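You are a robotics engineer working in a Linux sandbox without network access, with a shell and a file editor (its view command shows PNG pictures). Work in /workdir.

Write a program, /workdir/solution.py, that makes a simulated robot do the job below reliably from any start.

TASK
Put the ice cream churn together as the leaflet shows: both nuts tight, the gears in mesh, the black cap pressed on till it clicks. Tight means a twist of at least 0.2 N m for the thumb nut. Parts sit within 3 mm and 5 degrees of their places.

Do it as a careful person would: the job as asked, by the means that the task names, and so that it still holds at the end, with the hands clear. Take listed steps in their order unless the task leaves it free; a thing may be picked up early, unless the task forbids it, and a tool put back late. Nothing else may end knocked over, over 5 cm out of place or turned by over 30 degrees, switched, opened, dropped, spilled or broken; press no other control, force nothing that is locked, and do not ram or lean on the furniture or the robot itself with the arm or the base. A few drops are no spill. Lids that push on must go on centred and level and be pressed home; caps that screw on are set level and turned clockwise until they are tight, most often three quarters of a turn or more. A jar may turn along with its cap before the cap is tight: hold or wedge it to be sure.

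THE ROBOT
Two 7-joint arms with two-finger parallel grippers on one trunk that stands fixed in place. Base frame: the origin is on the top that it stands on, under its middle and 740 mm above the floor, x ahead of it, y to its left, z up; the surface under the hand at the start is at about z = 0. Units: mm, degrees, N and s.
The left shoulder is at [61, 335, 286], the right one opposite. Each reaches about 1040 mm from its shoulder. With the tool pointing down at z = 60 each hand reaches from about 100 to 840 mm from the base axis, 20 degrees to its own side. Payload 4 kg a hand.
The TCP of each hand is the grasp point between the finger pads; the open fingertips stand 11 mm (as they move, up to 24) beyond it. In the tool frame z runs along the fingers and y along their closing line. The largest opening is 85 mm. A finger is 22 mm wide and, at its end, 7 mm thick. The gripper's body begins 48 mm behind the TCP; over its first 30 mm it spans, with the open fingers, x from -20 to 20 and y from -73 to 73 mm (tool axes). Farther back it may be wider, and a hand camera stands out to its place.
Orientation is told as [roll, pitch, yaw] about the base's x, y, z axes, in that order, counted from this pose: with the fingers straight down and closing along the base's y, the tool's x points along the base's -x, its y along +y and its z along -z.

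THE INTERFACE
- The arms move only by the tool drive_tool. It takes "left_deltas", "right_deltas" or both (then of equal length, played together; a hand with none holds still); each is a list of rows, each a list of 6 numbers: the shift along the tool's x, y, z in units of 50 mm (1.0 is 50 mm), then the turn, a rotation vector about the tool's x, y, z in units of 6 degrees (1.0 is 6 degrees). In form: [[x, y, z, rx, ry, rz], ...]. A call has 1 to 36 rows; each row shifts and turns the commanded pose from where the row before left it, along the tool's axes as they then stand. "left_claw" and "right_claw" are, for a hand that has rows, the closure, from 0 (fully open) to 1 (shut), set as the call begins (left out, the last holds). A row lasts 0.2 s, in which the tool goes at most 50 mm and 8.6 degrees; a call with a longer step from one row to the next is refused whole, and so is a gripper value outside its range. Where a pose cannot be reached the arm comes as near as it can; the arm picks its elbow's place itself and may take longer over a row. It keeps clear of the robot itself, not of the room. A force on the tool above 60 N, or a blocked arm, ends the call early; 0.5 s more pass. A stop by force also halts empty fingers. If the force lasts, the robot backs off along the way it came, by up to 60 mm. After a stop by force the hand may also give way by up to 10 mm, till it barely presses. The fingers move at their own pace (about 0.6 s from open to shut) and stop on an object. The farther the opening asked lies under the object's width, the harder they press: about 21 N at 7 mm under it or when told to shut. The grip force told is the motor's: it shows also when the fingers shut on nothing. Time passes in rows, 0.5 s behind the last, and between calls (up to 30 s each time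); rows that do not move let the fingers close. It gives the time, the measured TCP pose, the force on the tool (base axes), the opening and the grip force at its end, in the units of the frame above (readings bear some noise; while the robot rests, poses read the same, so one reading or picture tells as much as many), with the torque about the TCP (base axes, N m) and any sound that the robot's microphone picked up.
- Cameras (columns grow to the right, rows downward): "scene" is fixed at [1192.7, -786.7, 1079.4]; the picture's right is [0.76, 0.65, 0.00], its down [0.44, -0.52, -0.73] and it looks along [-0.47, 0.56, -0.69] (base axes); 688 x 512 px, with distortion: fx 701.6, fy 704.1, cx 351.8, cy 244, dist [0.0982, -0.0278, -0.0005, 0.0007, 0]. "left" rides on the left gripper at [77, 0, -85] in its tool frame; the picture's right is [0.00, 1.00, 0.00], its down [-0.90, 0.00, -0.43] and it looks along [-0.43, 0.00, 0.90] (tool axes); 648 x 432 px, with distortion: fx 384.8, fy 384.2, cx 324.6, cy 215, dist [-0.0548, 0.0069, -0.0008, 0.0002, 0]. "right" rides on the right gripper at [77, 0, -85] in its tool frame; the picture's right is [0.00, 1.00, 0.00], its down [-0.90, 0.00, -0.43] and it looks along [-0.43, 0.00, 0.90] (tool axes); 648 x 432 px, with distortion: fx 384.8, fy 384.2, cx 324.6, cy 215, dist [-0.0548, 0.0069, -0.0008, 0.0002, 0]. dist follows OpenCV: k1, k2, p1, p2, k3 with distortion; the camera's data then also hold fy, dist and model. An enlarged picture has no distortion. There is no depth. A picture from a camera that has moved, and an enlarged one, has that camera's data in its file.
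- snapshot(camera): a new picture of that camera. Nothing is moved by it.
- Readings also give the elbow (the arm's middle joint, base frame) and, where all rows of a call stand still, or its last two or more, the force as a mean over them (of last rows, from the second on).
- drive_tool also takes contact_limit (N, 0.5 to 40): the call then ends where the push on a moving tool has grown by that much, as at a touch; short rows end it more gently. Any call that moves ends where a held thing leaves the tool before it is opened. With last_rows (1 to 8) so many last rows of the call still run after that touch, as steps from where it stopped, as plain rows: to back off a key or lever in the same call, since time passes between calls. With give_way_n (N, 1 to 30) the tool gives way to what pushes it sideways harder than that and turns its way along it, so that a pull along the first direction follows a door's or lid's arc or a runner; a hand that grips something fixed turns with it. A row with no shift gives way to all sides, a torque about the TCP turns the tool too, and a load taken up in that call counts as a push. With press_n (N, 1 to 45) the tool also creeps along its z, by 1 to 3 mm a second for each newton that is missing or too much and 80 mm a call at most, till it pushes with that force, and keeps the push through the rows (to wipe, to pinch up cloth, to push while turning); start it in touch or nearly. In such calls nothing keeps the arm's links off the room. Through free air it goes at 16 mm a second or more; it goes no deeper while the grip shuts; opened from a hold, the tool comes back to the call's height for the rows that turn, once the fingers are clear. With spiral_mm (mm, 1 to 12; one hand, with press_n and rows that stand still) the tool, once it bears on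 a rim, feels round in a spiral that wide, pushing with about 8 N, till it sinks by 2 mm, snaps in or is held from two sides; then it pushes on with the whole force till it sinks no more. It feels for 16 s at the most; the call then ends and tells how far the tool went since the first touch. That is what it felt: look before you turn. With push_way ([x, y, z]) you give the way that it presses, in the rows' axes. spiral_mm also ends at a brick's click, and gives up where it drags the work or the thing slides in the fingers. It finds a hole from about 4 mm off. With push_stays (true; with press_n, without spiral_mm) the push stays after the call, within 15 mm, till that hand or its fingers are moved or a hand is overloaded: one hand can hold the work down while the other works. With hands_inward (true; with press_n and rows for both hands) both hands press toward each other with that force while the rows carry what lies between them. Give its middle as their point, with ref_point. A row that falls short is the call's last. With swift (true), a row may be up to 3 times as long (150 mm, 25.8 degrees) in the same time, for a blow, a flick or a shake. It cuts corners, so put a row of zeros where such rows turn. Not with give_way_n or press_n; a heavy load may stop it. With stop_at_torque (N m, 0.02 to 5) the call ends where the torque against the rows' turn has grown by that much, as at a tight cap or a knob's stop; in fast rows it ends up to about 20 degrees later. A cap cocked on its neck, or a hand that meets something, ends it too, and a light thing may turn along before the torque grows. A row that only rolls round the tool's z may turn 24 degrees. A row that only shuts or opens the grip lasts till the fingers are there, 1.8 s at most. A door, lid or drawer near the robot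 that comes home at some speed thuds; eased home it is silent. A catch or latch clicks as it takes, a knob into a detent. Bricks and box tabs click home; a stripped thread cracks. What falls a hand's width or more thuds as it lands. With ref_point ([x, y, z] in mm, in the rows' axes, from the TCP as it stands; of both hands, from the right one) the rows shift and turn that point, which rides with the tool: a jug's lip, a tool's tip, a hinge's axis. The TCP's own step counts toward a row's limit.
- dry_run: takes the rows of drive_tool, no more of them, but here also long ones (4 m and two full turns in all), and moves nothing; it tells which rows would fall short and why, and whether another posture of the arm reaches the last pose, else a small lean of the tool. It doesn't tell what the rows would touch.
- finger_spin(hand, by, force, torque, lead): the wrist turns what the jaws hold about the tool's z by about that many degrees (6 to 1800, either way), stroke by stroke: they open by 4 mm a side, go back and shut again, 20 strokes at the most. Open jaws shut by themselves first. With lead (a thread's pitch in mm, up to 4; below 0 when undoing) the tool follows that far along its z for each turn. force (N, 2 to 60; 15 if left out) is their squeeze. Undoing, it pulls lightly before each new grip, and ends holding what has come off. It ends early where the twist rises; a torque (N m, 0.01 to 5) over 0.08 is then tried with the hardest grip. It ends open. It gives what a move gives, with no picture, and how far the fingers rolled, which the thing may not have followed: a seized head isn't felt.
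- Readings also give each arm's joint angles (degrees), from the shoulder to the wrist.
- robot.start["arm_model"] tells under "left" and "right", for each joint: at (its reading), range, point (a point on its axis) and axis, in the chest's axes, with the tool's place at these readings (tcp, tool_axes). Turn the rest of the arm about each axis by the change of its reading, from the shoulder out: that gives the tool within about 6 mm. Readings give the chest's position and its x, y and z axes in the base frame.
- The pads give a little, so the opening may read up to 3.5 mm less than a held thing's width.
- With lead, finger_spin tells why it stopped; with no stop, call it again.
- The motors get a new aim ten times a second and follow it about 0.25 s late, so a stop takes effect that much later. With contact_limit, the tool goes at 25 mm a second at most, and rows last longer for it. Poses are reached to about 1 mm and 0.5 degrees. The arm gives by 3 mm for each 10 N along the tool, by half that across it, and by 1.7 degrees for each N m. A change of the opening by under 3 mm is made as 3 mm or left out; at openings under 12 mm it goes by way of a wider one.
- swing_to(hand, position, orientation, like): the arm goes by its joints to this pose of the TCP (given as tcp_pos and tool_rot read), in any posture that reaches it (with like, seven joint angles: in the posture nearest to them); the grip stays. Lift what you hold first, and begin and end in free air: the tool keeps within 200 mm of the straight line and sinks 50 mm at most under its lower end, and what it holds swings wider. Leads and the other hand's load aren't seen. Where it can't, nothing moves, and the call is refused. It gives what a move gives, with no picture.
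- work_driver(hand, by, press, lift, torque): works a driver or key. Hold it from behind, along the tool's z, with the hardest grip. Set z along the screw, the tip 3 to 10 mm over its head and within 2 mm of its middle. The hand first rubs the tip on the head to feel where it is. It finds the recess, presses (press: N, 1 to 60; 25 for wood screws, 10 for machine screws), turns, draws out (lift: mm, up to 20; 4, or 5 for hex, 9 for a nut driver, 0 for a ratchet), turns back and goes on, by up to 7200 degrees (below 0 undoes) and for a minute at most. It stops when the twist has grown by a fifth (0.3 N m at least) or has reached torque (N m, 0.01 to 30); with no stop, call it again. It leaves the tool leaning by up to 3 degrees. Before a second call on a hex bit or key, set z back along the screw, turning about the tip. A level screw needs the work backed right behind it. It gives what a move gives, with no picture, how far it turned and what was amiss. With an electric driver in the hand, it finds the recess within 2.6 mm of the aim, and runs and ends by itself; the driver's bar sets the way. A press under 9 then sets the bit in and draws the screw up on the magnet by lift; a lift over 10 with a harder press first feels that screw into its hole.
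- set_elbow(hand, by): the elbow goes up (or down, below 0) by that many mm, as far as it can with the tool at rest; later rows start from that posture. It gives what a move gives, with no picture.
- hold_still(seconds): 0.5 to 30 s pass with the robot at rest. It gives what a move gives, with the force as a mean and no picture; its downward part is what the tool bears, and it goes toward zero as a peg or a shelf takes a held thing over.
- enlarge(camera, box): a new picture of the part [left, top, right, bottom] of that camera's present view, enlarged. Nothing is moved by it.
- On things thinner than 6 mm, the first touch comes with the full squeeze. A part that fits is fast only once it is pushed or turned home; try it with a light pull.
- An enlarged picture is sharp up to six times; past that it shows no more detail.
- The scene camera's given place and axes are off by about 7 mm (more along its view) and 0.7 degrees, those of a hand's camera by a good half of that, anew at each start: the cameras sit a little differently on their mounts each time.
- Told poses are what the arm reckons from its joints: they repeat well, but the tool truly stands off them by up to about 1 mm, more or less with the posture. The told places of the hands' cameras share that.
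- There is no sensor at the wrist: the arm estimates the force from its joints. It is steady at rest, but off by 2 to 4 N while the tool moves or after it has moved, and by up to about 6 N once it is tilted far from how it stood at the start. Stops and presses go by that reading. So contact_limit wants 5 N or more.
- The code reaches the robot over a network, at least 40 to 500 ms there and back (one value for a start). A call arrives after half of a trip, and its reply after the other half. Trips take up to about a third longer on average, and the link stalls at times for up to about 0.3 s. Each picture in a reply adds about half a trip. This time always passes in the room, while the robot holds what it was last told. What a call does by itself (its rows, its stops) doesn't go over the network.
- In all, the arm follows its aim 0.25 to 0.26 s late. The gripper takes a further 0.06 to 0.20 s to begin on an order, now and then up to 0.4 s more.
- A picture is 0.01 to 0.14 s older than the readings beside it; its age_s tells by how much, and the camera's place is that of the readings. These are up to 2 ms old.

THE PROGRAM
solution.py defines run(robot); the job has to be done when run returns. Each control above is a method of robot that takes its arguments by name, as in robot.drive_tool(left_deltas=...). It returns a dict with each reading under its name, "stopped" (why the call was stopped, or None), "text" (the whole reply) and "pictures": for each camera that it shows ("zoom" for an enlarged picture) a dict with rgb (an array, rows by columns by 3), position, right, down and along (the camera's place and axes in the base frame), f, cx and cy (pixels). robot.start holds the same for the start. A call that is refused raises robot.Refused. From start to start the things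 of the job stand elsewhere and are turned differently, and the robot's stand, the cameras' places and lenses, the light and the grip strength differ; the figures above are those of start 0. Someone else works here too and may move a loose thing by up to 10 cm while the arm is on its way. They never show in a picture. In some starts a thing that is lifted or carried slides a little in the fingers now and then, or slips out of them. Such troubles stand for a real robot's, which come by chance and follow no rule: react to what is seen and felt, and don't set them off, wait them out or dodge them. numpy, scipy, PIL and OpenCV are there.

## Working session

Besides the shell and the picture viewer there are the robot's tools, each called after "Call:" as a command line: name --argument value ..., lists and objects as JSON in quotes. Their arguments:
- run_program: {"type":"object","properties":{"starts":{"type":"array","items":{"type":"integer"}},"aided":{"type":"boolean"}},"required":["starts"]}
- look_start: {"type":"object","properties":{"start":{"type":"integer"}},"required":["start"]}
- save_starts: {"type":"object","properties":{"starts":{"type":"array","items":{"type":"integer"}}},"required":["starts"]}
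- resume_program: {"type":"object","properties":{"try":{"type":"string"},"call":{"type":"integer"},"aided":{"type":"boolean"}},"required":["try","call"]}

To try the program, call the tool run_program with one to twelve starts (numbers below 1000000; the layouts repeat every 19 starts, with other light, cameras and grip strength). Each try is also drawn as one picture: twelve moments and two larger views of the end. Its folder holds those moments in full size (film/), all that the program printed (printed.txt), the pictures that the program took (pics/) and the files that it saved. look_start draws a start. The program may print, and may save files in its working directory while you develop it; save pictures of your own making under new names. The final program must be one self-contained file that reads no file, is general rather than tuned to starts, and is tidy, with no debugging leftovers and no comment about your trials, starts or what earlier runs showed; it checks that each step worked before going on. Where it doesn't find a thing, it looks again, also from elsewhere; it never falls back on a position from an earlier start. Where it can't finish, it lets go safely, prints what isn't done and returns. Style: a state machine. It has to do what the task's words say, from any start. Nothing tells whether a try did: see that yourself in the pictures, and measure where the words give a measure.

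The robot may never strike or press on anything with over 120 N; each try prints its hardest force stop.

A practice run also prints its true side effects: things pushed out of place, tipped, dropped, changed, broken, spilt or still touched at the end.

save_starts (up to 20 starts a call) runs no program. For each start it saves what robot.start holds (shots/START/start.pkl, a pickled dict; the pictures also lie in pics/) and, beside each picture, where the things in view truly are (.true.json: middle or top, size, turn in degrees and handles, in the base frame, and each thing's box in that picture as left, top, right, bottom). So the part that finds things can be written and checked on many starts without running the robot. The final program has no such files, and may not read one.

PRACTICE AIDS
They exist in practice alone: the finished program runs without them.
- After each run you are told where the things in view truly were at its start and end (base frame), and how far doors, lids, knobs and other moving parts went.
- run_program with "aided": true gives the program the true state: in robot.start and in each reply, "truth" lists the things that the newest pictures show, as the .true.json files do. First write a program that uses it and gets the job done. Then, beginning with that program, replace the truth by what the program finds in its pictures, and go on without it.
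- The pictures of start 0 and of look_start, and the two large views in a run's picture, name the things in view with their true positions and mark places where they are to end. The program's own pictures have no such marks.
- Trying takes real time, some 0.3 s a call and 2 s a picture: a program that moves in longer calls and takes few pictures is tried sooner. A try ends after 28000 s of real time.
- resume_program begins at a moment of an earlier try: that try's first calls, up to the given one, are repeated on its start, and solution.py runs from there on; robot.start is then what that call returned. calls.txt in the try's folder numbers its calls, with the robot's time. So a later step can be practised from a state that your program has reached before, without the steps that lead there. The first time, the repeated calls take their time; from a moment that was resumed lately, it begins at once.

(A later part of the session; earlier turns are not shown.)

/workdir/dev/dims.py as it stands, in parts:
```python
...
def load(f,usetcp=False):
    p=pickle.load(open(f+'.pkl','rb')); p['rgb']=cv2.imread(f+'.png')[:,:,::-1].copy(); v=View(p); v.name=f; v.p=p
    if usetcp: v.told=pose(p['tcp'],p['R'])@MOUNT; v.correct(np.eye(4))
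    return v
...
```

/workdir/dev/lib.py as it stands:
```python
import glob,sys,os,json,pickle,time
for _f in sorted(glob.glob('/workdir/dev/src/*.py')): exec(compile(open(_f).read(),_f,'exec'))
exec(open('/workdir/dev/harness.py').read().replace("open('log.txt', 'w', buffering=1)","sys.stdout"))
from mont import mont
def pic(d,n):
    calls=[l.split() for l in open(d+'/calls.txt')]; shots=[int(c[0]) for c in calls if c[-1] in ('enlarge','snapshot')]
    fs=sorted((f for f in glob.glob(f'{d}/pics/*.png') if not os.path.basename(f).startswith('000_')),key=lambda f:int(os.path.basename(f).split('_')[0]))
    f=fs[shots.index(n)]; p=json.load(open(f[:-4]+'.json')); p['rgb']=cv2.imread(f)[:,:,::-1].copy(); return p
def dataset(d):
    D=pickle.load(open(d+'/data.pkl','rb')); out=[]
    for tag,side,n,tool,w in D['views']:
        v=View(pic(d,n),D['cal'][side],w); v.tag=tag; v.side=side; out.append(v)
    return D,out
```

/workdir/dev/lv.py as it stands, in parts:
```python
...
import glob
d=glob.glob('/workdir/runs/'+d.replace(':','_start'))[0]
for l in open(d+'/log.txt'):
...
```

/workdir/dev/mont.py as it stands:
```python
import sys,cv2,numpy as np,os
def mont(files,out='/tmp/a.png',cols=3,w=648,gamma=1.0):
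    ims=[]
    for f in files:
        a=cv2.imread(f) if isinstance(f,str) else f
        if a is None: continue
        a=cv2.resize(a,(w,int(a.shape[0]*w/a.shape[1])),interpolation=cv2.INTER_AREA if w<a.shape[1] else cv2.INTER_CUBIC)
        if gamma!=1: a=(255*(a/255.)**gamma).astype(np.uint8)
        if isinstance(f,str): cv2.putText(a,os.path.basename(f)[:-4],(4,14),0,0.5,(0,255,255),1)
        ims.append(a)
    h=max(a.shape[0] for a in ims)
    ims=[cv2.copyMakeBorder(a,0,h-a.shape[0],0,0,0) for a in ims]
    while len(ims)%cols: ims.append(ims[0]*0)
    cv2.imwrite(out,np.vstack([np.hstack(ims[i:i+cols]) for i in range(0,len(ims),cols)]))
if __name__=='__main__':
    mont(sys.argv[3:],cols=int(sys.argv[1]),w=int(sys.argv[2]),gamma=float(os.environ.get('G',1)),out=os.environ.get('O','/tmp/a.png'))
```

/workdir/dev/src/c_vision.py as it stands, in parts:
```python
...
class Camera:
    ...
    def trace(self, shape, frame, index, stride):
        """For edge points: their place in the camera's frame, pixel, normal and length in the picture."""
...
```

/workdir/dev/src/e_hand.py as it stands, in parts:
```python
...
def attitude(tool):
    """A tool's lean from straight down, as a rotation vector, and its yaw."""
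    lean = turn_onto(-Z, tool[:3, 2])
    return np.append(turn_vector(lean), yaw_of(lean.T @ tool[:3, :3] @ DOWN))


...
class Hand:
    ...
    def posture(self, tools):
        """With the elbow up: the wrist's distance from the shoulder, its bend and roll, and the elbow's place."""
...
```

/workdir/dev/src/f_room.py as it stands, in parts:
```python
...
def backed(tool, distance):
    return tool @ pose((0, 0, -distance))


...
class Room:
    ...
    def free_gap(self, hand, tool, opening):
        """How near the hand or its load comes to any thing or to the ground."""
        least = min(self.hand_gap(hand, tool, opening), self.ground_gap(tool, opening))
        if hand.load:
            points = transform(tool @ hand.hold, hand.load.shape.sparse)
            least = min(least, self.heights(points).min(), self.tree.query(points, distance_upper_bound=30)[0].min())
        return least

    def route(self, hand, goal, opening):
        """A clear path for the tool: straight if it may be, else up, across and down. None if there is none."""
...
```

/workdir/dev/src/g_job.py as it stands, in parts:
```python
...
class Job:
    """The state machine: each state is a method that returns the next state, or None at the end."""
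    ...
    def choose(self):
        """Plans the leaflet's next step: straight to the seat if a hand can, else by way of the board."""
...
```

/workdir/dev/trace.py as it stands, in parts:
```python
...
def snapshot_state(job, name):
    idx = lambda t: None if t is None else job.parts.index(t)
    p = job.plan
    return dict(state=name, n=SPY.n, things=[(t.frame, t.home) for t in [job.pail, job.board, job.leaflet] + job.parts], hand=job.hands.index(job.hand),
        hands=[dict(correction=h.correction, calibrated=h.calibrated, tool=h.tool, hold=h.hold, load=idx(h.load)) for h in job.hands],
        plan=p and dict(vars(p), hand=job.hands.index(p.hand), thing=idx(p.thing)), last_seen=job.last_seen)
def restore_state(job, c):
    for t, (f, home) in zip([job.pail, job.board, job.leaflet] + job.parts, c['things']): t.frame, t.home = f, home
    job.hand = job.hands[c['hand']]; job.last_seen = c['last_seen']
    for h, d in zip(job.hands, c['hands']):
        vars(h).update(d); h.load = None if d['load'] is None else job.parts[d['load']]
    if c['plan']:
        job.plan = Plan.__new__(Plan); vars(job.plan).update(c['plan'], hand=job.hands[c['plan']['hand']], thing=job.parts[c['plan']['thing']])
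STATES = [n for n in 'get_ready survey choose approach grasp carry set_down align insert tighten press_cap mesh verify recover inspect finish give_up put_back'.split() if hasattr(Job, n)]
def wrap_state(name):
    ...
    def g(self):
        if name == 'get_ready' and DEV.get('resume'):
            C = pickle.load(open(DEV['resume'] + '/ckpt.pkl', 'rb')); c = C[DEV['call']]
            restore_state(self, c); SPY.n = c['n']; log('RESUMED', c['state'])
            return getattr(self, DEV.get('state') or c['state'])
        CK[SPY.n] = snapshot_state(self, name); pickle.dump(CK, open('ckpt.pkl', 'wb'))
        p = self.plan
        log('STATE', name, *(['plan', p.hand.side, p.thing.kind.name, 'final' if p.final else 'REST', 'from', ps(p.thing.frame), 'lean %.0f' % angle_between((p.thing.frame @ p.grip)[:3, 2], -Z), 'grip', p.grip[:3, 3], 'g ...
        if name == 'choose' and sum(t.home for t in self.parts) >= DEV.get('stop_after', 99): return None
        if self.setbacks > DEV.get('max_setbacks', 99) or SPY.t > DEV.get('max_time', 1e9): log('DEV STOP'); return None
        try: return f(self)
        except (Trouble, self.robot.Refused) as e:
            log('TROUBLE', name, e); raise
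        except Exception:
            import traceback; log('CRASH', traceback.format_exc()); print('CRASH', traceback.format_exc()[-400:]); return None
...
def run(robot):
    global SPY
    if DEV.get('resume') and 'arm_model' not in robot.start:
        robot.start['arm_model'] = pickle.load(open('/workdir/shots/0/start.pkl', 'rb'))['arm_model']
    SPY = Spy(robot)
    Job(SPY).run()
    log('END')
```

View /tmp/a.png

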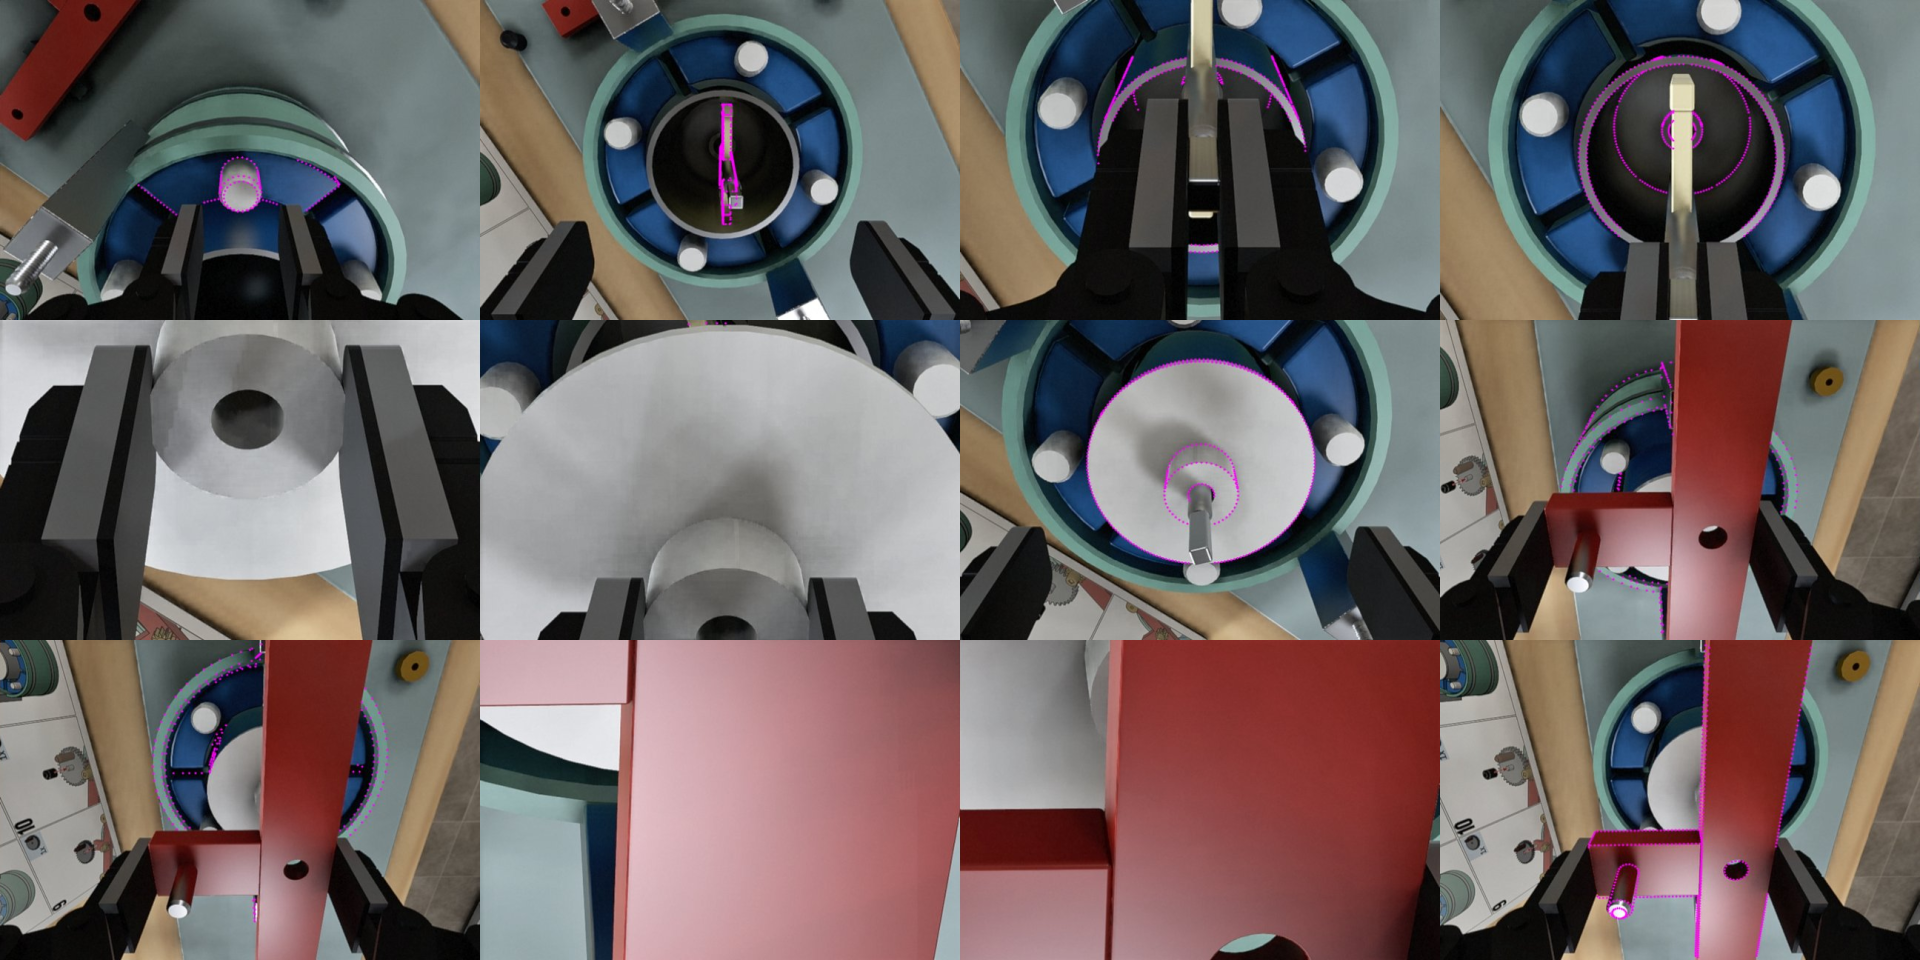

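```bash
cd /workdir/dev; cat >> lib.py <<'E'
class FakeRobot:
    Refused=KeyError
    def __init__(s,n): s.start=pickle.load(open(f'/workdir/shots/{n%19}/start.pkl','rb'))
def load_job(run,call):
    d='/workdir/runs/'+run.replace(':','_start'); C=pickle.load(open(d+'/ckpt.pkl','rb'))
    c=C[max(k for k in C if k<=call)]; job=Job(FakeRobot(int(run.split(':')[1])))
    src=open('/workdir/dev/trace.py').read(); i=src.index('def restore_state'); j=src.index('STATES ='); exec(src[i:j],globals())
    restore_state(job,c)
    for h in job.hands:
        h.told=h.tool; h.roll=float(h.posture(h.tool)[2]); h.width=c['hands'][job.hands.index(h)].get('width',85.)
    print('loaded',c['n'],c['state']); return job
E
sed -i 's/calibrated=h.calibrated, tool=h.tool,/calibrated=h.calibrated, width=h.width, tool=h.tool,/' trace.py
cat > r1.py <<'E'
from lib import *
job=load_job('008:4',215); job.choose(); p=job.plan; h=p.hand
goal=backed(p.thing.frame@p.grip,45); print(h.side,h.roll,h.posture(goal),attitude(h.tool),attitude(goal))
room=job.room(); print(room.route(h,goal,85) is None, room.free_gap(h,goal,85), room.free_gap(h,h.tool,85))
for z in range(60,400,30): t=goal.copy(); t[2,3]=z; print(z,room.free_gap(h,t,85),h.posture(t)[:3])
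E
python3 r1.py; cp ../runs/008_start7/ov_009* /tmp/a.jpg
```

```text
loaded 215 recover
right 46.19222539520934 (array(697.73), np.float64(77.06996956780199), np.float64(-41.00745796472074), array([351.11, -82.6 , 459.68])) [  -0.18   -0.03    0.   -103.88] [   0.36   -0.02    0.   -179.94]
True 6.621359294434344 25.0
60 6.705296008317991 (array(694.85), np.float64(74.52048675500139), np.float64(-40.99505225769057))
90 6.547823059699859 (array(699.11), np.float64(78.18759495378818), np.float64(-41.0128138435784))
120 6.391238564239739 (array(704.61), np.float64(82.28875768315338), np.float64(-41.03212860312331))
150 19.800288134584527 (array(711.34), np.float64(86.9381595233211), np.float64(-41.053587040518195))
180 25.0 (array(719.26), np.float64(92.39312786006514), np.float64(-41.07854719893785))
210 25.0 (array(728.33), np.float64(99.45886646112152), np.float64(-41.11124303989924))
240 25.0 (array(738.5), np.float64(110.67809881530204), np.float64(-41.166471306152104))
270 25.0 (array(749.74), np.float64(112.81993895268373), np.float64(-41.177824427483856))
300 25.0 (array(762.), np.float64(114.89570696746367), np.float64(-41.189173239135606))
330 25.0 (array(775.22), np.float64(116.90322094720915), np.float64(-41.200517742670826))
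360 25.0 (array(789.37), np.float64(118.84110876970293), np.float64(-41.21185793965318))
390 25.0 (array(804.38), np.float64(120.70872783782461), np.float64(-41.22319383164649))
```

View /tmp/a.jpg

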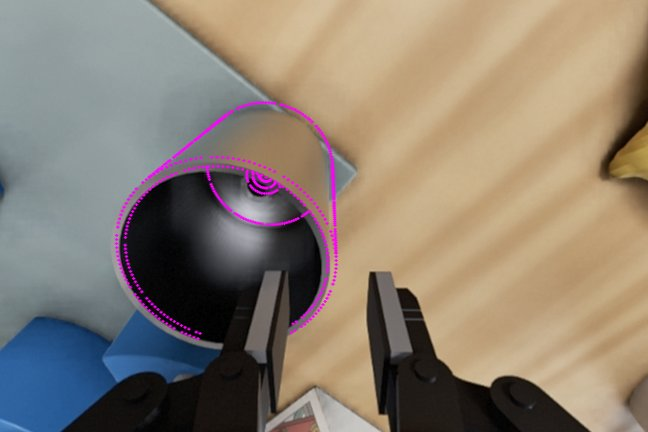

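```bash
cd /workdir/dev; wc -l src/*.py *.py; cat build.sh; cat src/a_geometry.py src/b_parts.py
```

```text
   233 src/a_geometry.py
   286 src/b_parts.py
   267 src/c_vision.py
   157 src/d_finder.py
   170 src/e_hand.py
   293 src/f_room.py
   445 src/g_job.py
    47 collect.py
    17 d1.py
    35 d2.py
    27 d3.py
    17 d4.py
    12 d5.py
   157 dims.py
    30 ex1.py
    34 ex2.py
    43 ex3.py
    62 ex_lib.py
    23 f1.py
    14 f2.py
    30 f3.py
    13 f4.py
    20 f5.py
    56 harness.py
    24 lib.py
    20 lv.py
    16 mont.py
    26 p1.py
     5 r1.py
    11 t1.py
    76 trace.py
     6 w1.py
    43 w2.py
     7 w3.py
  2722 total
#!/bin/sh
# usage: build.sh extra-files...   (none: the final program)
cd /workdir/dev; cat src/*.py "$@" > ../solution.py
"""Assembles the ice cream churn as its leaflet shows. Units: mm, degrees, N."""
import collections
import functools
import itertools
import math

import cv2
import numpy as np
from scipy.spatial import cKDTree
from scipy.spatial.transform import Rotation

# ---------------------------------------------------------------- geometry

X, Y, Z = np.eye(3)


def unit(v):
    v = np.asarray(v, float)
    return v / max(np.linalg.norm(v), 1e-12)


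def turn(axis, degrees):
    return cv2.Rodrigues(unit(axis) * np.radians(degrees))[0]


def turn_vector(rotation):
    """The rotation vector of a rotation matrix, in degrees."""
    return Rotation.from_matrix(rotation).as_rotvec(degrees=True)


def angle_between(a, b):
    return float(np.degrees(np.arccos(np.clip(unit(a) @ unit(b), -1, 1))))


def turn_onto(a, b):
    """The smallest rotation that takes direction a to direction b."""
    axis = np.cross(a, b)
    if np.linalg.norm(axis) < 1e-9:
        axis = np.cross(a, X if abs(unit(a)[0]) < 0.9 else Y)
    return turn(axis, angle_between(a, b))


def pose(position=(0, 0, 0), rotation=np.eye(3)):
    result = np.eye(4)
    result[:3, :3] = rotation
    result[:3, 3] = position
    return result


def upright(position, yaw=0.0):
    return pose(position, turn(Z, yaw))


def inverse(frame):
    return pose(-frame[:3, :3].T @ frame[:3, 3], frame[:3, :3].T)


def transform(frame, points):
    return np.asarray(points, float) @ frame[:3, :3].T + frame[:3, 3]


def shifted(frame, offset):
    """The frame moved by an offset given in base axes."""
    return pose(frame[:3, 3] + offset, frame[:3, :3])


def spun(frame, degrees):
    """The frame turned about its own z axis."""
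    return frame @ upright((0, 0, 0), degrees)


def yaw_of(frame):
    return float(np.degrees(np.arctan2(frame[1, 0], frame[0, 0])))


def tilt_of(frame):
    return angle_between(frame[:3, 2], Z)


def wrap(degrees, period=360.0):
    return (degrees + period / 2) % period - period / 2


def heading(degrees):
    return np.array([np.cos(np.radians(degrees)), np.sin(np.radians(degrees)), 0.0])


def gap(a, b):
    return float(np.linalg.norm(a[:3, 3] - b[:3, 3]))


def twist_between(a, b):
    return float(np.linalg.norm(turn_vector(a[:3, :3].T @ b[:3, :3])))


def blend(a, b, share):
    """The pose that lies this share of the straight way from a to b."""
    vector = turn_vector(a[:3, :3].T @ b[:3, :3]) * share
    return pose(a[:3, 3] + (b[:3, 3] - a[:3, 3]) * share, a[:3, :3] @ turn(vector, np.linalg.norm(vector)))


def circle(radius, count, phase=0.0, centre=(0, 0)):
    angles = np.radians(phase) + np.arange(count) * 2 * np.pi / count
    return np.column_stack([np.cos(angles), np.sin(angles)]) * radius + centre


def thinned(points, pitch):
    return points[np.unique(np.floor(points / pitch), axis=0, return_index=True)[1]]


def grid(*spans):
    """Offsets on a grid; each span is (half width, pitch)."""
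    return np.array(list(itertools.product(*(np.arange(-int(half / pitch), int(half / pitch) + 1) * pitch
                                             for half, pitch in spans))), float)


class Shape:
    """A rigid thing as a mesh. It gives the edges that a camera sees and a cloud of surface points."""

    def __init__(self, spacing):
        self.spacing = spacing
        self.vertices, self.faces, self.lines = [], [], []

    def solid(self, vertices, faces, crease=25.0, drawn=True):
        """Adds faces that run anticlockwise seen from outside. Edges bent more than crease show as lines."""
        vertices = np.asarray(vertices, float)
        first = len(self.vertices)
        self.vertices += list(vertices)
        open_sides = {}
        for face in faces:
            corners = vertices[face]
            normal = unit(np.cross(corners - corners[0], np.roll(corners, -1, 0) - corners[0]).sum(0))
            self.faces += [(first + face[0], first + a, first + b) for a, b in zip(face[1:], face[2:])]
            for a, b in zip(face, face[1:] + face[:1]):
                other = open_sides.pop((b, a), None)
                if other is None:
                    open_sides[a, b] = normal
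                elif drawn and other @ normal < 0.99999:
                    self.lines.append((first + a, first + b, normal, other, angle_between(normal, other) > crease))
        return self

    def lathe(self, profile, count=48, centre=(0, 0), **options):
        """A body of revolution; the (radius, z) profile runs outward along the bottom, then up."""
        vertices, rings = [], []
        for radius, z in profile:
            points = circle(radius, count if radius else 1, 0, centre)
            rings.append([len(vertices) + i % len(points) for i in range(count)])
            vertices += [(x, y, z) for x, y in points]
        faces = [list(dict.fromkeys([low[i - 1], low[i], high[i], high[i - 1]]))
                 for low, high in zip(rings, rings[1:]) for i in range(count)]
        return self.solid(vertices, faces, **options)

    def prism(self, outline, bottom, top, strip=False, frame=np.eye(4), **options):
        """An upright prism. Its ends are fans round the middle, or strips for a bent outline."""
        count = len(outline)
        middle = np.mean(outline, 0)
        vertices = [(x, y, z) for z in (bottom, top) for x, y in [*outline, middle]]
        up = count + 1
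        faces = [[i, (i + 1) % count, up + (i + 1) % count, up + i] for i in range(count)]
        if strip:
            ends = [[i, i + 1, count - 2 - i, count - 1 - i] for i in range(count // 2 - 1)]
        else:
            ends = [[i, (i + 1) % count, count] for i in range(count)]
        faces += [end[::-1] for end in ends] + [[up + i for i in end] for end in ends]
        return self.solid(transform(frame, vertices), faces, **options)

    def box(self, low, high, **options):
        outline = [(low[0], low[1]), (high[0], low[1]), (high[0], high[1]), (low[0], high[1])]
        return self.prism(outline, low[2], high[2], **options)

    def mark(self, points, normal, closed=True):
        """A line on a face, such as the rim of a hole."""
        first, count = len(self.vertices), len(points)
        self.vertices += list(np.asarray(points, float))
        normal = unit(normal)
        self.lines += [(first + i, first + (i + 1) % count, normal, normal, True) for i in range(count - 1 + closed)]
        return self

    def hole(self, outline, z, facing=1):
        return self.mark([(x, y, z) for x, y in outline], Z * facing)

    def done(self):
        self.vertices = np.array(self.vertices)
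        self.triangles = self.vertices[np.array(self.faces)]
        following = np.roll(self.triangles, -1, 1)
        self.moments, self.spans = np.cross(self.triangles, following), self.triangles - following
        self.areas = np.linalg.norm(self.moments.sum(1), axis=1) / 2
        self.normals = self.moments.sum(1) / (2 * self.areas[:, None] + 1e-12)
        self.levels = (self.normals * self.triangles[:, 0]).sum(1)
        ends = np.array([line[:2] for line in self.lines])
        lengths = np.linalg.norm(self.vertices[ends[:, 1]] - self.vertices[ends[:, 0]], axis=1)
        counts = np.maximum(1, np.round(lengths / self.spacing)).astype(int)
        index = np.repeat(np.arange(len(ends)), counts)
        self.ends = ends[index]
        self.shares = np.concatenate([(np.arange(n) + 0.5) / n for n in counts])[:, None]
        start, end = self.vertices[self.ends[:, 0]], self.vertices[self.ends[:, 1]]
        self.points = start + (end - start) * self.shares
        self.steps = (end - start) / counts[index, None]
        self.sides = np.array([line[2:4] for line in self.lines])[index].transpose(1, 0, 2).copy()
        self.side_levels = (self.sides * self.points).sum(2)
        self.creased = np.array([line[4] for line in self.lines])[index]
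        self.middle = (self.vertices.min(0) + self.vertices.max(0)) / 2
        self.radius = float(np.linalg.norm(self.vertices - self.middle, axis=1).max())
        self.cloud = np.vstack([self.points[self.creased], self._surface_points(2 * self.spacing)])
        self.sparse = thinned(self.cloud, max(self.radius / 8, 3.0))
        return self

    def _surface_points(self, pitch):
        random = np.random.default_rng(0)
        index = random.choice(len(self.areas), int(4 * self.areas.sum() / pitch ** 2), p=self.areas / self.areas.sum())
        weights = random.dirichlet(np.ones(3), len(index))
        return thinned(np.vstack([self.vertices, np.einsum("nk,nkj->nj", weights, self.triangles[index])]), pitch)

    def contour(self, eye):
        """Indices of the edge points that face an eye given in the shape's own frame."""
        one, other = self.sides @ eye > self.side_levels
        return np.flatnonzero(np.where(self.creased, one | other, one != other))

    def hides(self, eye, rays, lengths, aim, cone):
        """Which rays from an eye meet the shape within their lengths. They all lie within cone (radians)
        of the aim; everything is given in the shape's own frame."""
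        depths = self.levels - self.normals @ eye
        faces = np.flatnonzero(depths < 0)
        skew = np.array([(0, eye[2], -eye[1]), (-eye[2], 0, eye[0]), (eye[1], -eye[0], 0)])
        walls = self.moments[faces] + (self.spans[faces].reshape(-1, 3) @ skew).reshape(-1, 3, 3)
        beside = walls @ aim > cone * np.sqrt(np.einsum("ijk,ijk->ij", walls, walls))
        near = ~(beside[:, 0] | beside[:, 1] | beside[:, 2])
        faces, walls, rays = faces[near], walls[near].astype(np.float32), rays.T.astype(np.float32)
        reached = self.normals[faces].astype(np.float32) @ (rays * lengths.astype(np.float32))
        covered = reached < (depths[faces, None] - 0.03).astype(np.float32)
        for side in range(3):
            covered &= walls[:, side] @ rays <= 0
        return covered.any(0)


# ---------------------------------------------------------------- the gripper and the kit

DOWN = np.diag([-1.0, 1.0, -1.0])
CAMERA_MOUNT = pose((77, 0, -84.7), turn(Y, -25.5) @ turn(Z, 90))
FULL_OPENING = 85.2
BOARD_TOP = 11.0
BOARD_MIDDLE, BOARD_HALF = np.array([0.0, -30.0]), np.array([400.0, 150.0])
STUD_X, PIN_Y = 88.0, 42.3
PADDLE_HOLDER, PADDLE_LENGTH = (265, 55), 164.6
LEAFLET_FACE = pose((0, -96, 2), turn(X, -30))


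def fingertip(opening):
    """How far the fingertips stand beyond the TCP; the linkage moves them out as it shuts."""
    return np.sqrt(57.5 ** 2 - (opening / 2 - 5.7) ** 2) - 33.0


@functools.lru_cache(maxsize=256)
def gripper_boxes(opening):
    """The half of the hand on the tool's +y side as boxes: their frames and half sizes, the finger first."""
    half, tip = opening / 2, fingertip(opening)
    knuckle, heel = np.array([half + 7.5, tip - 44.5]), np.array([half + 25.5, tip - 51.0])
    boxes = []
    for low, high in (((-11, half, tip - 37.4), (11, half + 6.7, tip)),
                      ((-8, half + 6, tip - 42), (8, half + 11.8, tip - 7.5))):
        boxes.append((pose(np.add(low, high) / 2), np.subtract(high, low) / 2))
    for start, end, half_width in ((knuckle, heel, 13.5), (knuckle, (13.2, -77.5), 19.0),
                                   (heel, (np.interp(opening, (0, 45, 85), (55.5, 61.5, 62)),
                                           np.interp(opening, (0, 45, 85), (-63.8, -75, -87.6))), 14.0)):
        along = np.subtract(end, start)
        boxes.append((pose((0, *(start + along / 2)), turn(X, np.degrees(np.arctan2(along[1], along[0])))),
                      np.array([half_width, np.linalg.norm(along) / 2 + 5.5, 6.5])))
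    for low, high in (((-15, 0, -100), (15, 40, -49)), ((-54, 0, -125), (94, 17, -83)),
                      ((-38, 0, -150), (38, 38, -100)), ((-48, 0, -360), (48, 48, -150))):
        boxes.append((pose(np.add(low, high) / 2), np.subtract(high, low) / 2))
    return np.array([box[0] for box in boxes]), np.array([box[1] for box in boxes])


@functools.lru_cache(maxsize=256)
def gripper_corners(opening):
    signs = np.array(list(itertools.product((-1, 1), repeat=3)))
    corners = np.vstack([transform(frame, signs * half) for frame, half in zip(*gripper_boxes(opening))])
    return np.vstack([corners, corners * (1, -1, 1)])


def gripper_gap(points, opening, most=30.0):
    """The least distance from the hand to points given in the tool frame; below 0 inside it."""
    points = np.column_stack([points[:, 0], np.abs(points[:, 1]), points[:, 2]])
    points = points[(np.abs(points[:, 0] - 20) < 74 + most) & (points[:, 1] < 75 + most) & (points[:, 2] < 25 + most)]
    least = most
    for frame, half in zip(*gripper_boxes(round(opening))):
        outside = np.abs((points - frame[:3, 3]) @ frame[:3, :3]) - half
        outside = outside[np.maximum(np.maximum(outside[:, 0], outside[:, 1]), outside[:, 2]) < least]
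        if len(outside):
            distances = np.linalg.norm(np.maximum(outside, 0), axis=1) + np.minimum(outside.max(1), 0)
            least = min(least, float(distances.min()))
    return least


@functools.lru_cache(maxsize=64)
def finger_shape(opening):
    """Both fingers, roughly: what they hide from the hand's camera."""
    shape = Shape(6.0)
    frames, halves = gripper_boxes(opening)
    for side, (frame, half) in itertools.product((0, 180), zip(frames[:5], halves[:5] + 0.4)):
        shape.box(-half, half, frame=upright((0, 0, 0), side) @ frame)
    return shape.done()


def pad_shape(opening):
    """Both finger pads, exactly: the mark by which a hand's camera is calibrated."""
    shape, tip = Shape(1.0), fingertip(opening)
    corner = circle(4.8, 24, 0, (6.12, tip - 4.8))[:7]
    outline = [(-10.92, tip - 37.33), (10.92, tip - 37.33), *corner, *corner[::-1] * (-1, 1)]
    for side in (1, -1):
        shape.prism(outline, opening / 2, opening / 2 + 6.64, frame=pose((0, 0, 0), turn(Z, 90 + 90 * side) @ turn(X, 90)))
        seam = side * (opening / 2 + 1.57)
        shape.mark([(10.92, seam, tip - 37.33), (10.92, seam, tip - 4.8)], X, closed=False)
    return shape.done()


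def toothed(count, flank):
    """A gear's outline with a tooth on its x axis; flank lists (radius, half thickness) from root to tip."""
    tooth = np.array([(r, -half) for r, half in flank] + flank[::-1])
    return np.vstack([tooth @ turn(Z, 360 * k / count)[:2, :2].T for k in range(count)])


def pail_shape():
    shape = Shape(2.5).lathe([(0, 0), (85, 0), (85, 105), (78.8, 105), (76.7, 103), (76.7, 12), (46.9, 12),
                              (46.9, 25.8), (44.6, 25.8), (42.6, 24.1), (42.6, 12), (0, 12)], crease=15)
    for yaw in (0, 90, 180, 270):
        shape.box((46.2, -2.9, 12), (76.7, 2.9, 84.5), frame=upright((0, 0, 0), yaw))
    for side in (1, -1):
        shape.box((78.9, -11.8, 60), (98, 11.8, 149.8), frame=upright((0, 0, 0), 90 - 90 * side))
        shape.lathe([(0, 149.8), (3, 149.8), (3, 166.8), (2, 168), (0, 168)], 16, (side * STUD_X, 0))
    return shape.done()


def board_shape():
    """The board under the pail, with the bridge's rests and the paddle's holder, in the pail's frame."""
    shape = Shape(4.0).box((*(BOARD_MIDDLE - BOARD_HALF), -BOARD_TOP), (*(BOARD_MIDDLE + BOARD_HALF), 0))
    for y in (-75, 15):
        shape.box((133, y - 5, 0), (177, y + 5, 10), drawn=False)
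    shape.lathe([(0, 0), (9, 0), (9, 22), (0, 22)], 16, PADDLE_HOLDER).done()
    rim = np.any(np.abs(shape.cloud[:, :2] - BOARD_MIDDLE) > BOARD_HALF - 0.1, axis=1)
    shape.cloud = shape.cloud[(shape.cloud[:, 2] > 1) | rim]
    return shape


def leaflet_shape():
    shape = Shape(6.0).box((-210, 0, 0), (210, 2, 304), frame=LEAFLET_FACE)
    for x in (-130, 130):
        shape.prism([(-90, 2), (90, 2), (30, 208)], x - 1, x + 1, frame=pose((0, 0, 0), turn(Z, 90) @ turn(X, 90)), drawn=False)
    return shape.box((-210, -94, 0), (210, 96, 2)).done()


def canister_shape():
    return Shape(2.0).lathe([(0, 0), (42, 0), (42, 115), (38.8, 115), (38.8, 5), (11.2, 5), (11.2, 16.5),
                             (7.4, 16.5), (4.3, 13), (4.3, 5), (0, 5)]).done()


def block_shape():
    """A freezer block; its origin lies under the knob and its x axis points away from the canister."""
    outer = [74.8 * heading(angle)[:2] for angle in np.linspace(-41.3, 41.3, 13)]
    inner = [49.1 * heading(angle)[:2] for angle in np.linspace(39.1, -39.1, 13)]
    shape = Shape(2.0).prism(np.array(outer + inner) - (62, 0), 0, 83, strip=True)
    return shape.lathe([(0, 83), (8.8, 83), (8.8, 103), (7.2, 105), (0, 105)], 24).done()


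def paddle_shape():
    shape = Shape(1.2).lathe([(0, 0), (2.5, 0), (4, 2), (4, 144.8), (0, 144.8)], 16)
    shape.prism(circle(2.8 * 2 ** 0.5, 4, 45), 144.8, PADDLE_LENGTH)
    for yaw in (0, 180):
        shape.box((30.5, -2.3, 25), (36.5, 2.3, 95), frame=upright((0, 0, 0), yaw))
        for z in (25, 54.5, 84):
            shape.box((4, -2.3, z), (30.5, 2.3, z + 11), frame=upright((0, 0, 0), yaw))
    return shape.done()


def lid_shape():
    shape = Shape(1.5).lathe([(0, 0), (36, 0), (38, 7), (44, 7), (44, 11), (13, 11), (13, 27), (0, 27)])
    return shape.hole(circle(4.65, 24), 27).done()


def bridge_shape():
    shape = Shape(1.5).box((-102, -14, 0), (102, 14, 10)).box((-13, 14, 0), (13, 56, 10))
    for x, radius in ((-STUD_X, 3.55), (0, 4.8), (STUD_X, 3.55)):
        shape.hole(circle(radius, 20, 0, (x, 0)), 10).hole(circle(radius, 20, 0, (x, 0)), 0, -1)
    return shape.lathe([(0, 10), (4, 10), (4, 28.2), (2.3, 30), (0, 30)], 20, (0, PIN_Y)).done()


def nut_shape():
    shape = Shape(0.8).prism(circle(13, 12), 5, 15, crease=40).hole(circle(3.3, 12), 15)
    return shape.lathe([(0, 0), (7, 0), (7, 5), (0, 5)], 24).hole(circle(4.4, 24), 0, -1).done()


def gear_shape():
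    shape = Shape(0.8).prism(toothed(12, [(9.2, 1.53), (12, 1.23), (14, 0.53)]), 0, 9)
    shape.lathe([(0, 9), (8, 9), (8, 20.5), (7.5, 21), (0, 21)], 24, crease=50)
    return shape.hole(circle(3 * 2 ** 0.5, 4, 45), 21).hole(circle(3 * 2 ** 0.5, 4, 45), 0, -1).done()


def crank_shape():
    shape = Shape(1.5).prism(toothed(30, [(27.3, 1.56), (30, 1.29), (32, 0.55)]), 0, 9)
    shape.hole(circle(4.2, 24), 9).hole(circle(4.2, 24), 0, -1)
    return shape.lathe([(0, 9), (6, 9), (6, 36.8), (4, 40), (0, 40)], 20, (20, 0)).done()


def cap_shape():
    shape = Shape(0.6).lathe([(0, 0), (7.5, 0), (7.5, 14), (4, 17), (0, 17)], 32)
    return shape.hole(circle(4.2, 24), 0, -1).done()


class Pinch:
    """A stretch of a part, from z = low to high, that is this wide along each of the closing yaws."""

    def __init__(self, width, low, high, yaws, centre=(0, 0), radius=0.0, cost=0.0):
        self.width, self.low, self.high, self.cost = width, low, high, cost
        self.frames = np.array([upright((*centre, 0), yaw - 90) @ upright((0, radius, (low + high) / 2), flip)
                                for yaw in yaws for flip in ((0, 180) if radius else (0,))])

    def grips(self):
        """The tool's poses in the part's frame, and for each: width, slant from the part's axis,
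        how far the pads sit to the side, and a cost that grows as the pads cover less of the stretch."""
        length = self.high - self.low
        stretch, tools, notes = np.linspace(-length, length, 25) / 2, [], []
        for slant in range(-165, 181, 15):
            rotation = turn(Y, slant) @ DOWN
            for reach, side in itertools.product((-2, 0, 2, 4, 6, 9, 12), (-8, -5, -2.5, 0, 2.5, 5, 8)):
                depth, across = reach - stretch * rotation[2, 2], np.abs(stretch * rotation[2, 0] - side)
                cover = np.count_nonzero((depth > 0.4) & (across < 10.6) & (across - depth < 8.3)) / 25 * length
                if cover >= 3.5:
                    cost = 4 * max(1 - cover / min(length, 16), 0) + 0.12 * abs(side) + 0.15 * max(4 - reach, 0)
                    tools.append(pose(rotation @ (side, 0, reach - fingertip(self.width)), rotation))
                    notes.append((self.width, abs(slant), abs(side), self.cost + cost))
        return (self.frames[:, None] @ np.array(tools)).reshape(-1, 4, 4), np.tile(notes, (len(self.frames), 1))


def lies(tilts, spins=(0,), step=20):
    """Rotations that tip a part's axis by each tilt toward every side, for each spin about that axis."""
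    rotations = []
    for tilt in tilts:
        sides = max(round(360 * np.sin(np.radians(tilt)) / step), 1)
        rotations += [turn(heading(side), tilt) @ turn(Z, spin) for side in np.arange(sides) * 360 / sides for spin in spins]
    return rotations


def spins_of(angles):
    return [upright((0, 0, 0), angle) for angle in angles]


def fallen(spins):
    """Rotations that lay a part on its side, with each spin about its axis, pointing every way."""
    return [turn(Z, yaw) @ turn(X, 90) @ turn(Z, spin) for yaw in range(0, 360, 15) for spin in spins]


class Kind:
    """What a part is, how it may lie and be held, and where it goes. Heights count from the pail's foot."""

    def __init__(self, name, shape, tint, spot, usual, unusual=(), period=360, pinches=(), seat=0, entry=0,
                 slant=30, rests=(0,), push=8.0, twins=()):
        self.name, self.shape, self.tint, self.pinches = name, shape, tint, pinches
        self.spot = spot  # the height and the radius of the patch that has its colour
        self.usual, self.unusual = usual, unusual  # the ways in which it may lie
        self.period = period  # the turn about its axis after which it looks the same; 0 if round
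        self.seat, self.entry = seat, entry  # its foot when home, and when it first meets what takes it
        self.slant = slant  # how far the tool may lean from its axis while it is put in
        self.rests = rests  # tilts at which it may be set down to be taken anew
        self.push = push
        self.twins = twins  # poses, in its own frame, in which it looks nearly the same

    def grips(self):
        tools, notes = zip(*(pinch.grips() for pinch in self.pinches))
        return np.concatenate(tools), *np.concatenate(notes).T

    def can_pinch(self, grip, width):
        """Whether the fingers of this grip meet nothing else of the part."""
        points = transform(inverse(grip), self.shape.cloud)
        return all(gripper_gap(points + (0, 0, back), min(width + extra, 85), 2) > 0.4
                   for extra, back in ((3, 0), (9, 0), (9, 15)))


ROUND = range(0, 360, 15)
ANY_TILT = range(0, 181, 20)
CANISTER = Kind("canister", canister_shape(), "dark", (105, 24), lies((0, 12), step=10), fallen((0,)), 0,
                [Pinch(5, 91, 115, range(0, 360, 20), radius=39.6)], seat=12, entry=105)
BLOCK = Kind("freezer block", block_shape(), "blue", (55, 22), lies((0,), ROUND), fallen((0, 90, 180, 270)), 360,
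             [Pinch(17.6, 84, 103, ROUND)], seat=12, entry=115, slant=45)
PADDLE = Kind("paddle", paddle_shape(), "cream", (65, 20), lies((0,), range(0, 180, 15)), fallen((0,)), 180,
              [Pinch(5.6, 145, 165, range(0, 360, 90)), Pinch(8, 122, 144, range(0, 360, 30), cost=1.5)],
              seat=17, entry=120, slant=60)
LID = Kind("lid", lid_shape(), "white", (10, 35), lies((0, 12), step=10), lies((150, 180)), 0,
           [Pinch(26, 11, 27, ROUND)], seat=120, entry=182, push=15.0)
BRIDGE = Kind("bridge", bridge_shape(), "red", (15, 28), lies((0,), range(0, 360, 6)), fallen((90, 180, 270)), 360,
              [Pinch(70, 0, 10, (90, 270), (0, 21)), *(Pinch(28, 0, 10, (90, 270), (x, 0), cost=1.5) for x in (-30, 30))],
              seat=150, entry=182)
NUT = Kind("thumb nut", nut_shape(), "brass", (9, 11), lies(ANY_TILT), (), 30,
           [Pinch(25.1, 5, 15, range(15, 360, 30))], seat=160, entry=168, slant=0, rests=(0, 90, 100),
           twins=spins_of((10, 20)))
GEAR = Kind("small gear", gear_shape(), "brass", (9, 11), lies(ANY_TILT, (0, 15)), (), 90,
            [Pinch(16, 9, 21, ROUND), Pinch(27.3, 0, 9, range(15, 360, 30), cost=1.0)],
            seat=160, entry=182, slant=15, rests=(0, 15, 30, 115), twins=spins_of((30, 60)))
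CRANK = Kind("crank gear", crank_shape(), "grey", (6, 26), lies((0, 16), range(0, 360, 20)),
             lies((140,), range(0, 360, 30)), 360,
             [Pinch(63.8, 0, 9, range(6, 360, 12)), Pinch(12, 17, 37, ROUND, (20, 0), cost=1.5)],
             seat=160, entry=181, slant=15, twins=spins_of(range(12, 360, 12)))
CAP = Kind("black cap", cap_shape(), "black", (8, 7), lies((0, 20, 45, 70, 90, 110, 135, 160, 180)), (), 0,
           [Pinch(15, 0, 14, ROUND)], seat=169, entry=180, slant=0, rests=(0, 90), push=25.0,
           twins=[pose((0, 0, z), turn(X, 180)) for z in (14, 17)])
LEAFLET_ORDER = [CANISTER, BLOCK, BLOCK, BLOCK, BLOCK, PADDLE, LID, BRIDGE, NUT, NUT, GEAR, CRANK, CAP]
PAIL = Kind("pail", pail_shape(), "green", (65, 70), lies((0,), range(0, 180, 10)), (), 180)
BOARD = Kind("board", board_shape(), None, None, ())
LEAFLET = Kind("leaflet", leaflet_shape(), "paper", None, ())


class Thing:
    """One thing in the room; its frame is None while its place is unknown."""

    def __init__(self, kind, frame=None):
        self.kind, self.shape, self.frame = kind, kind.shape, frame
        self.home = False

    def middle(self):
        return transform(self.frame, self.shape.middle)
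```

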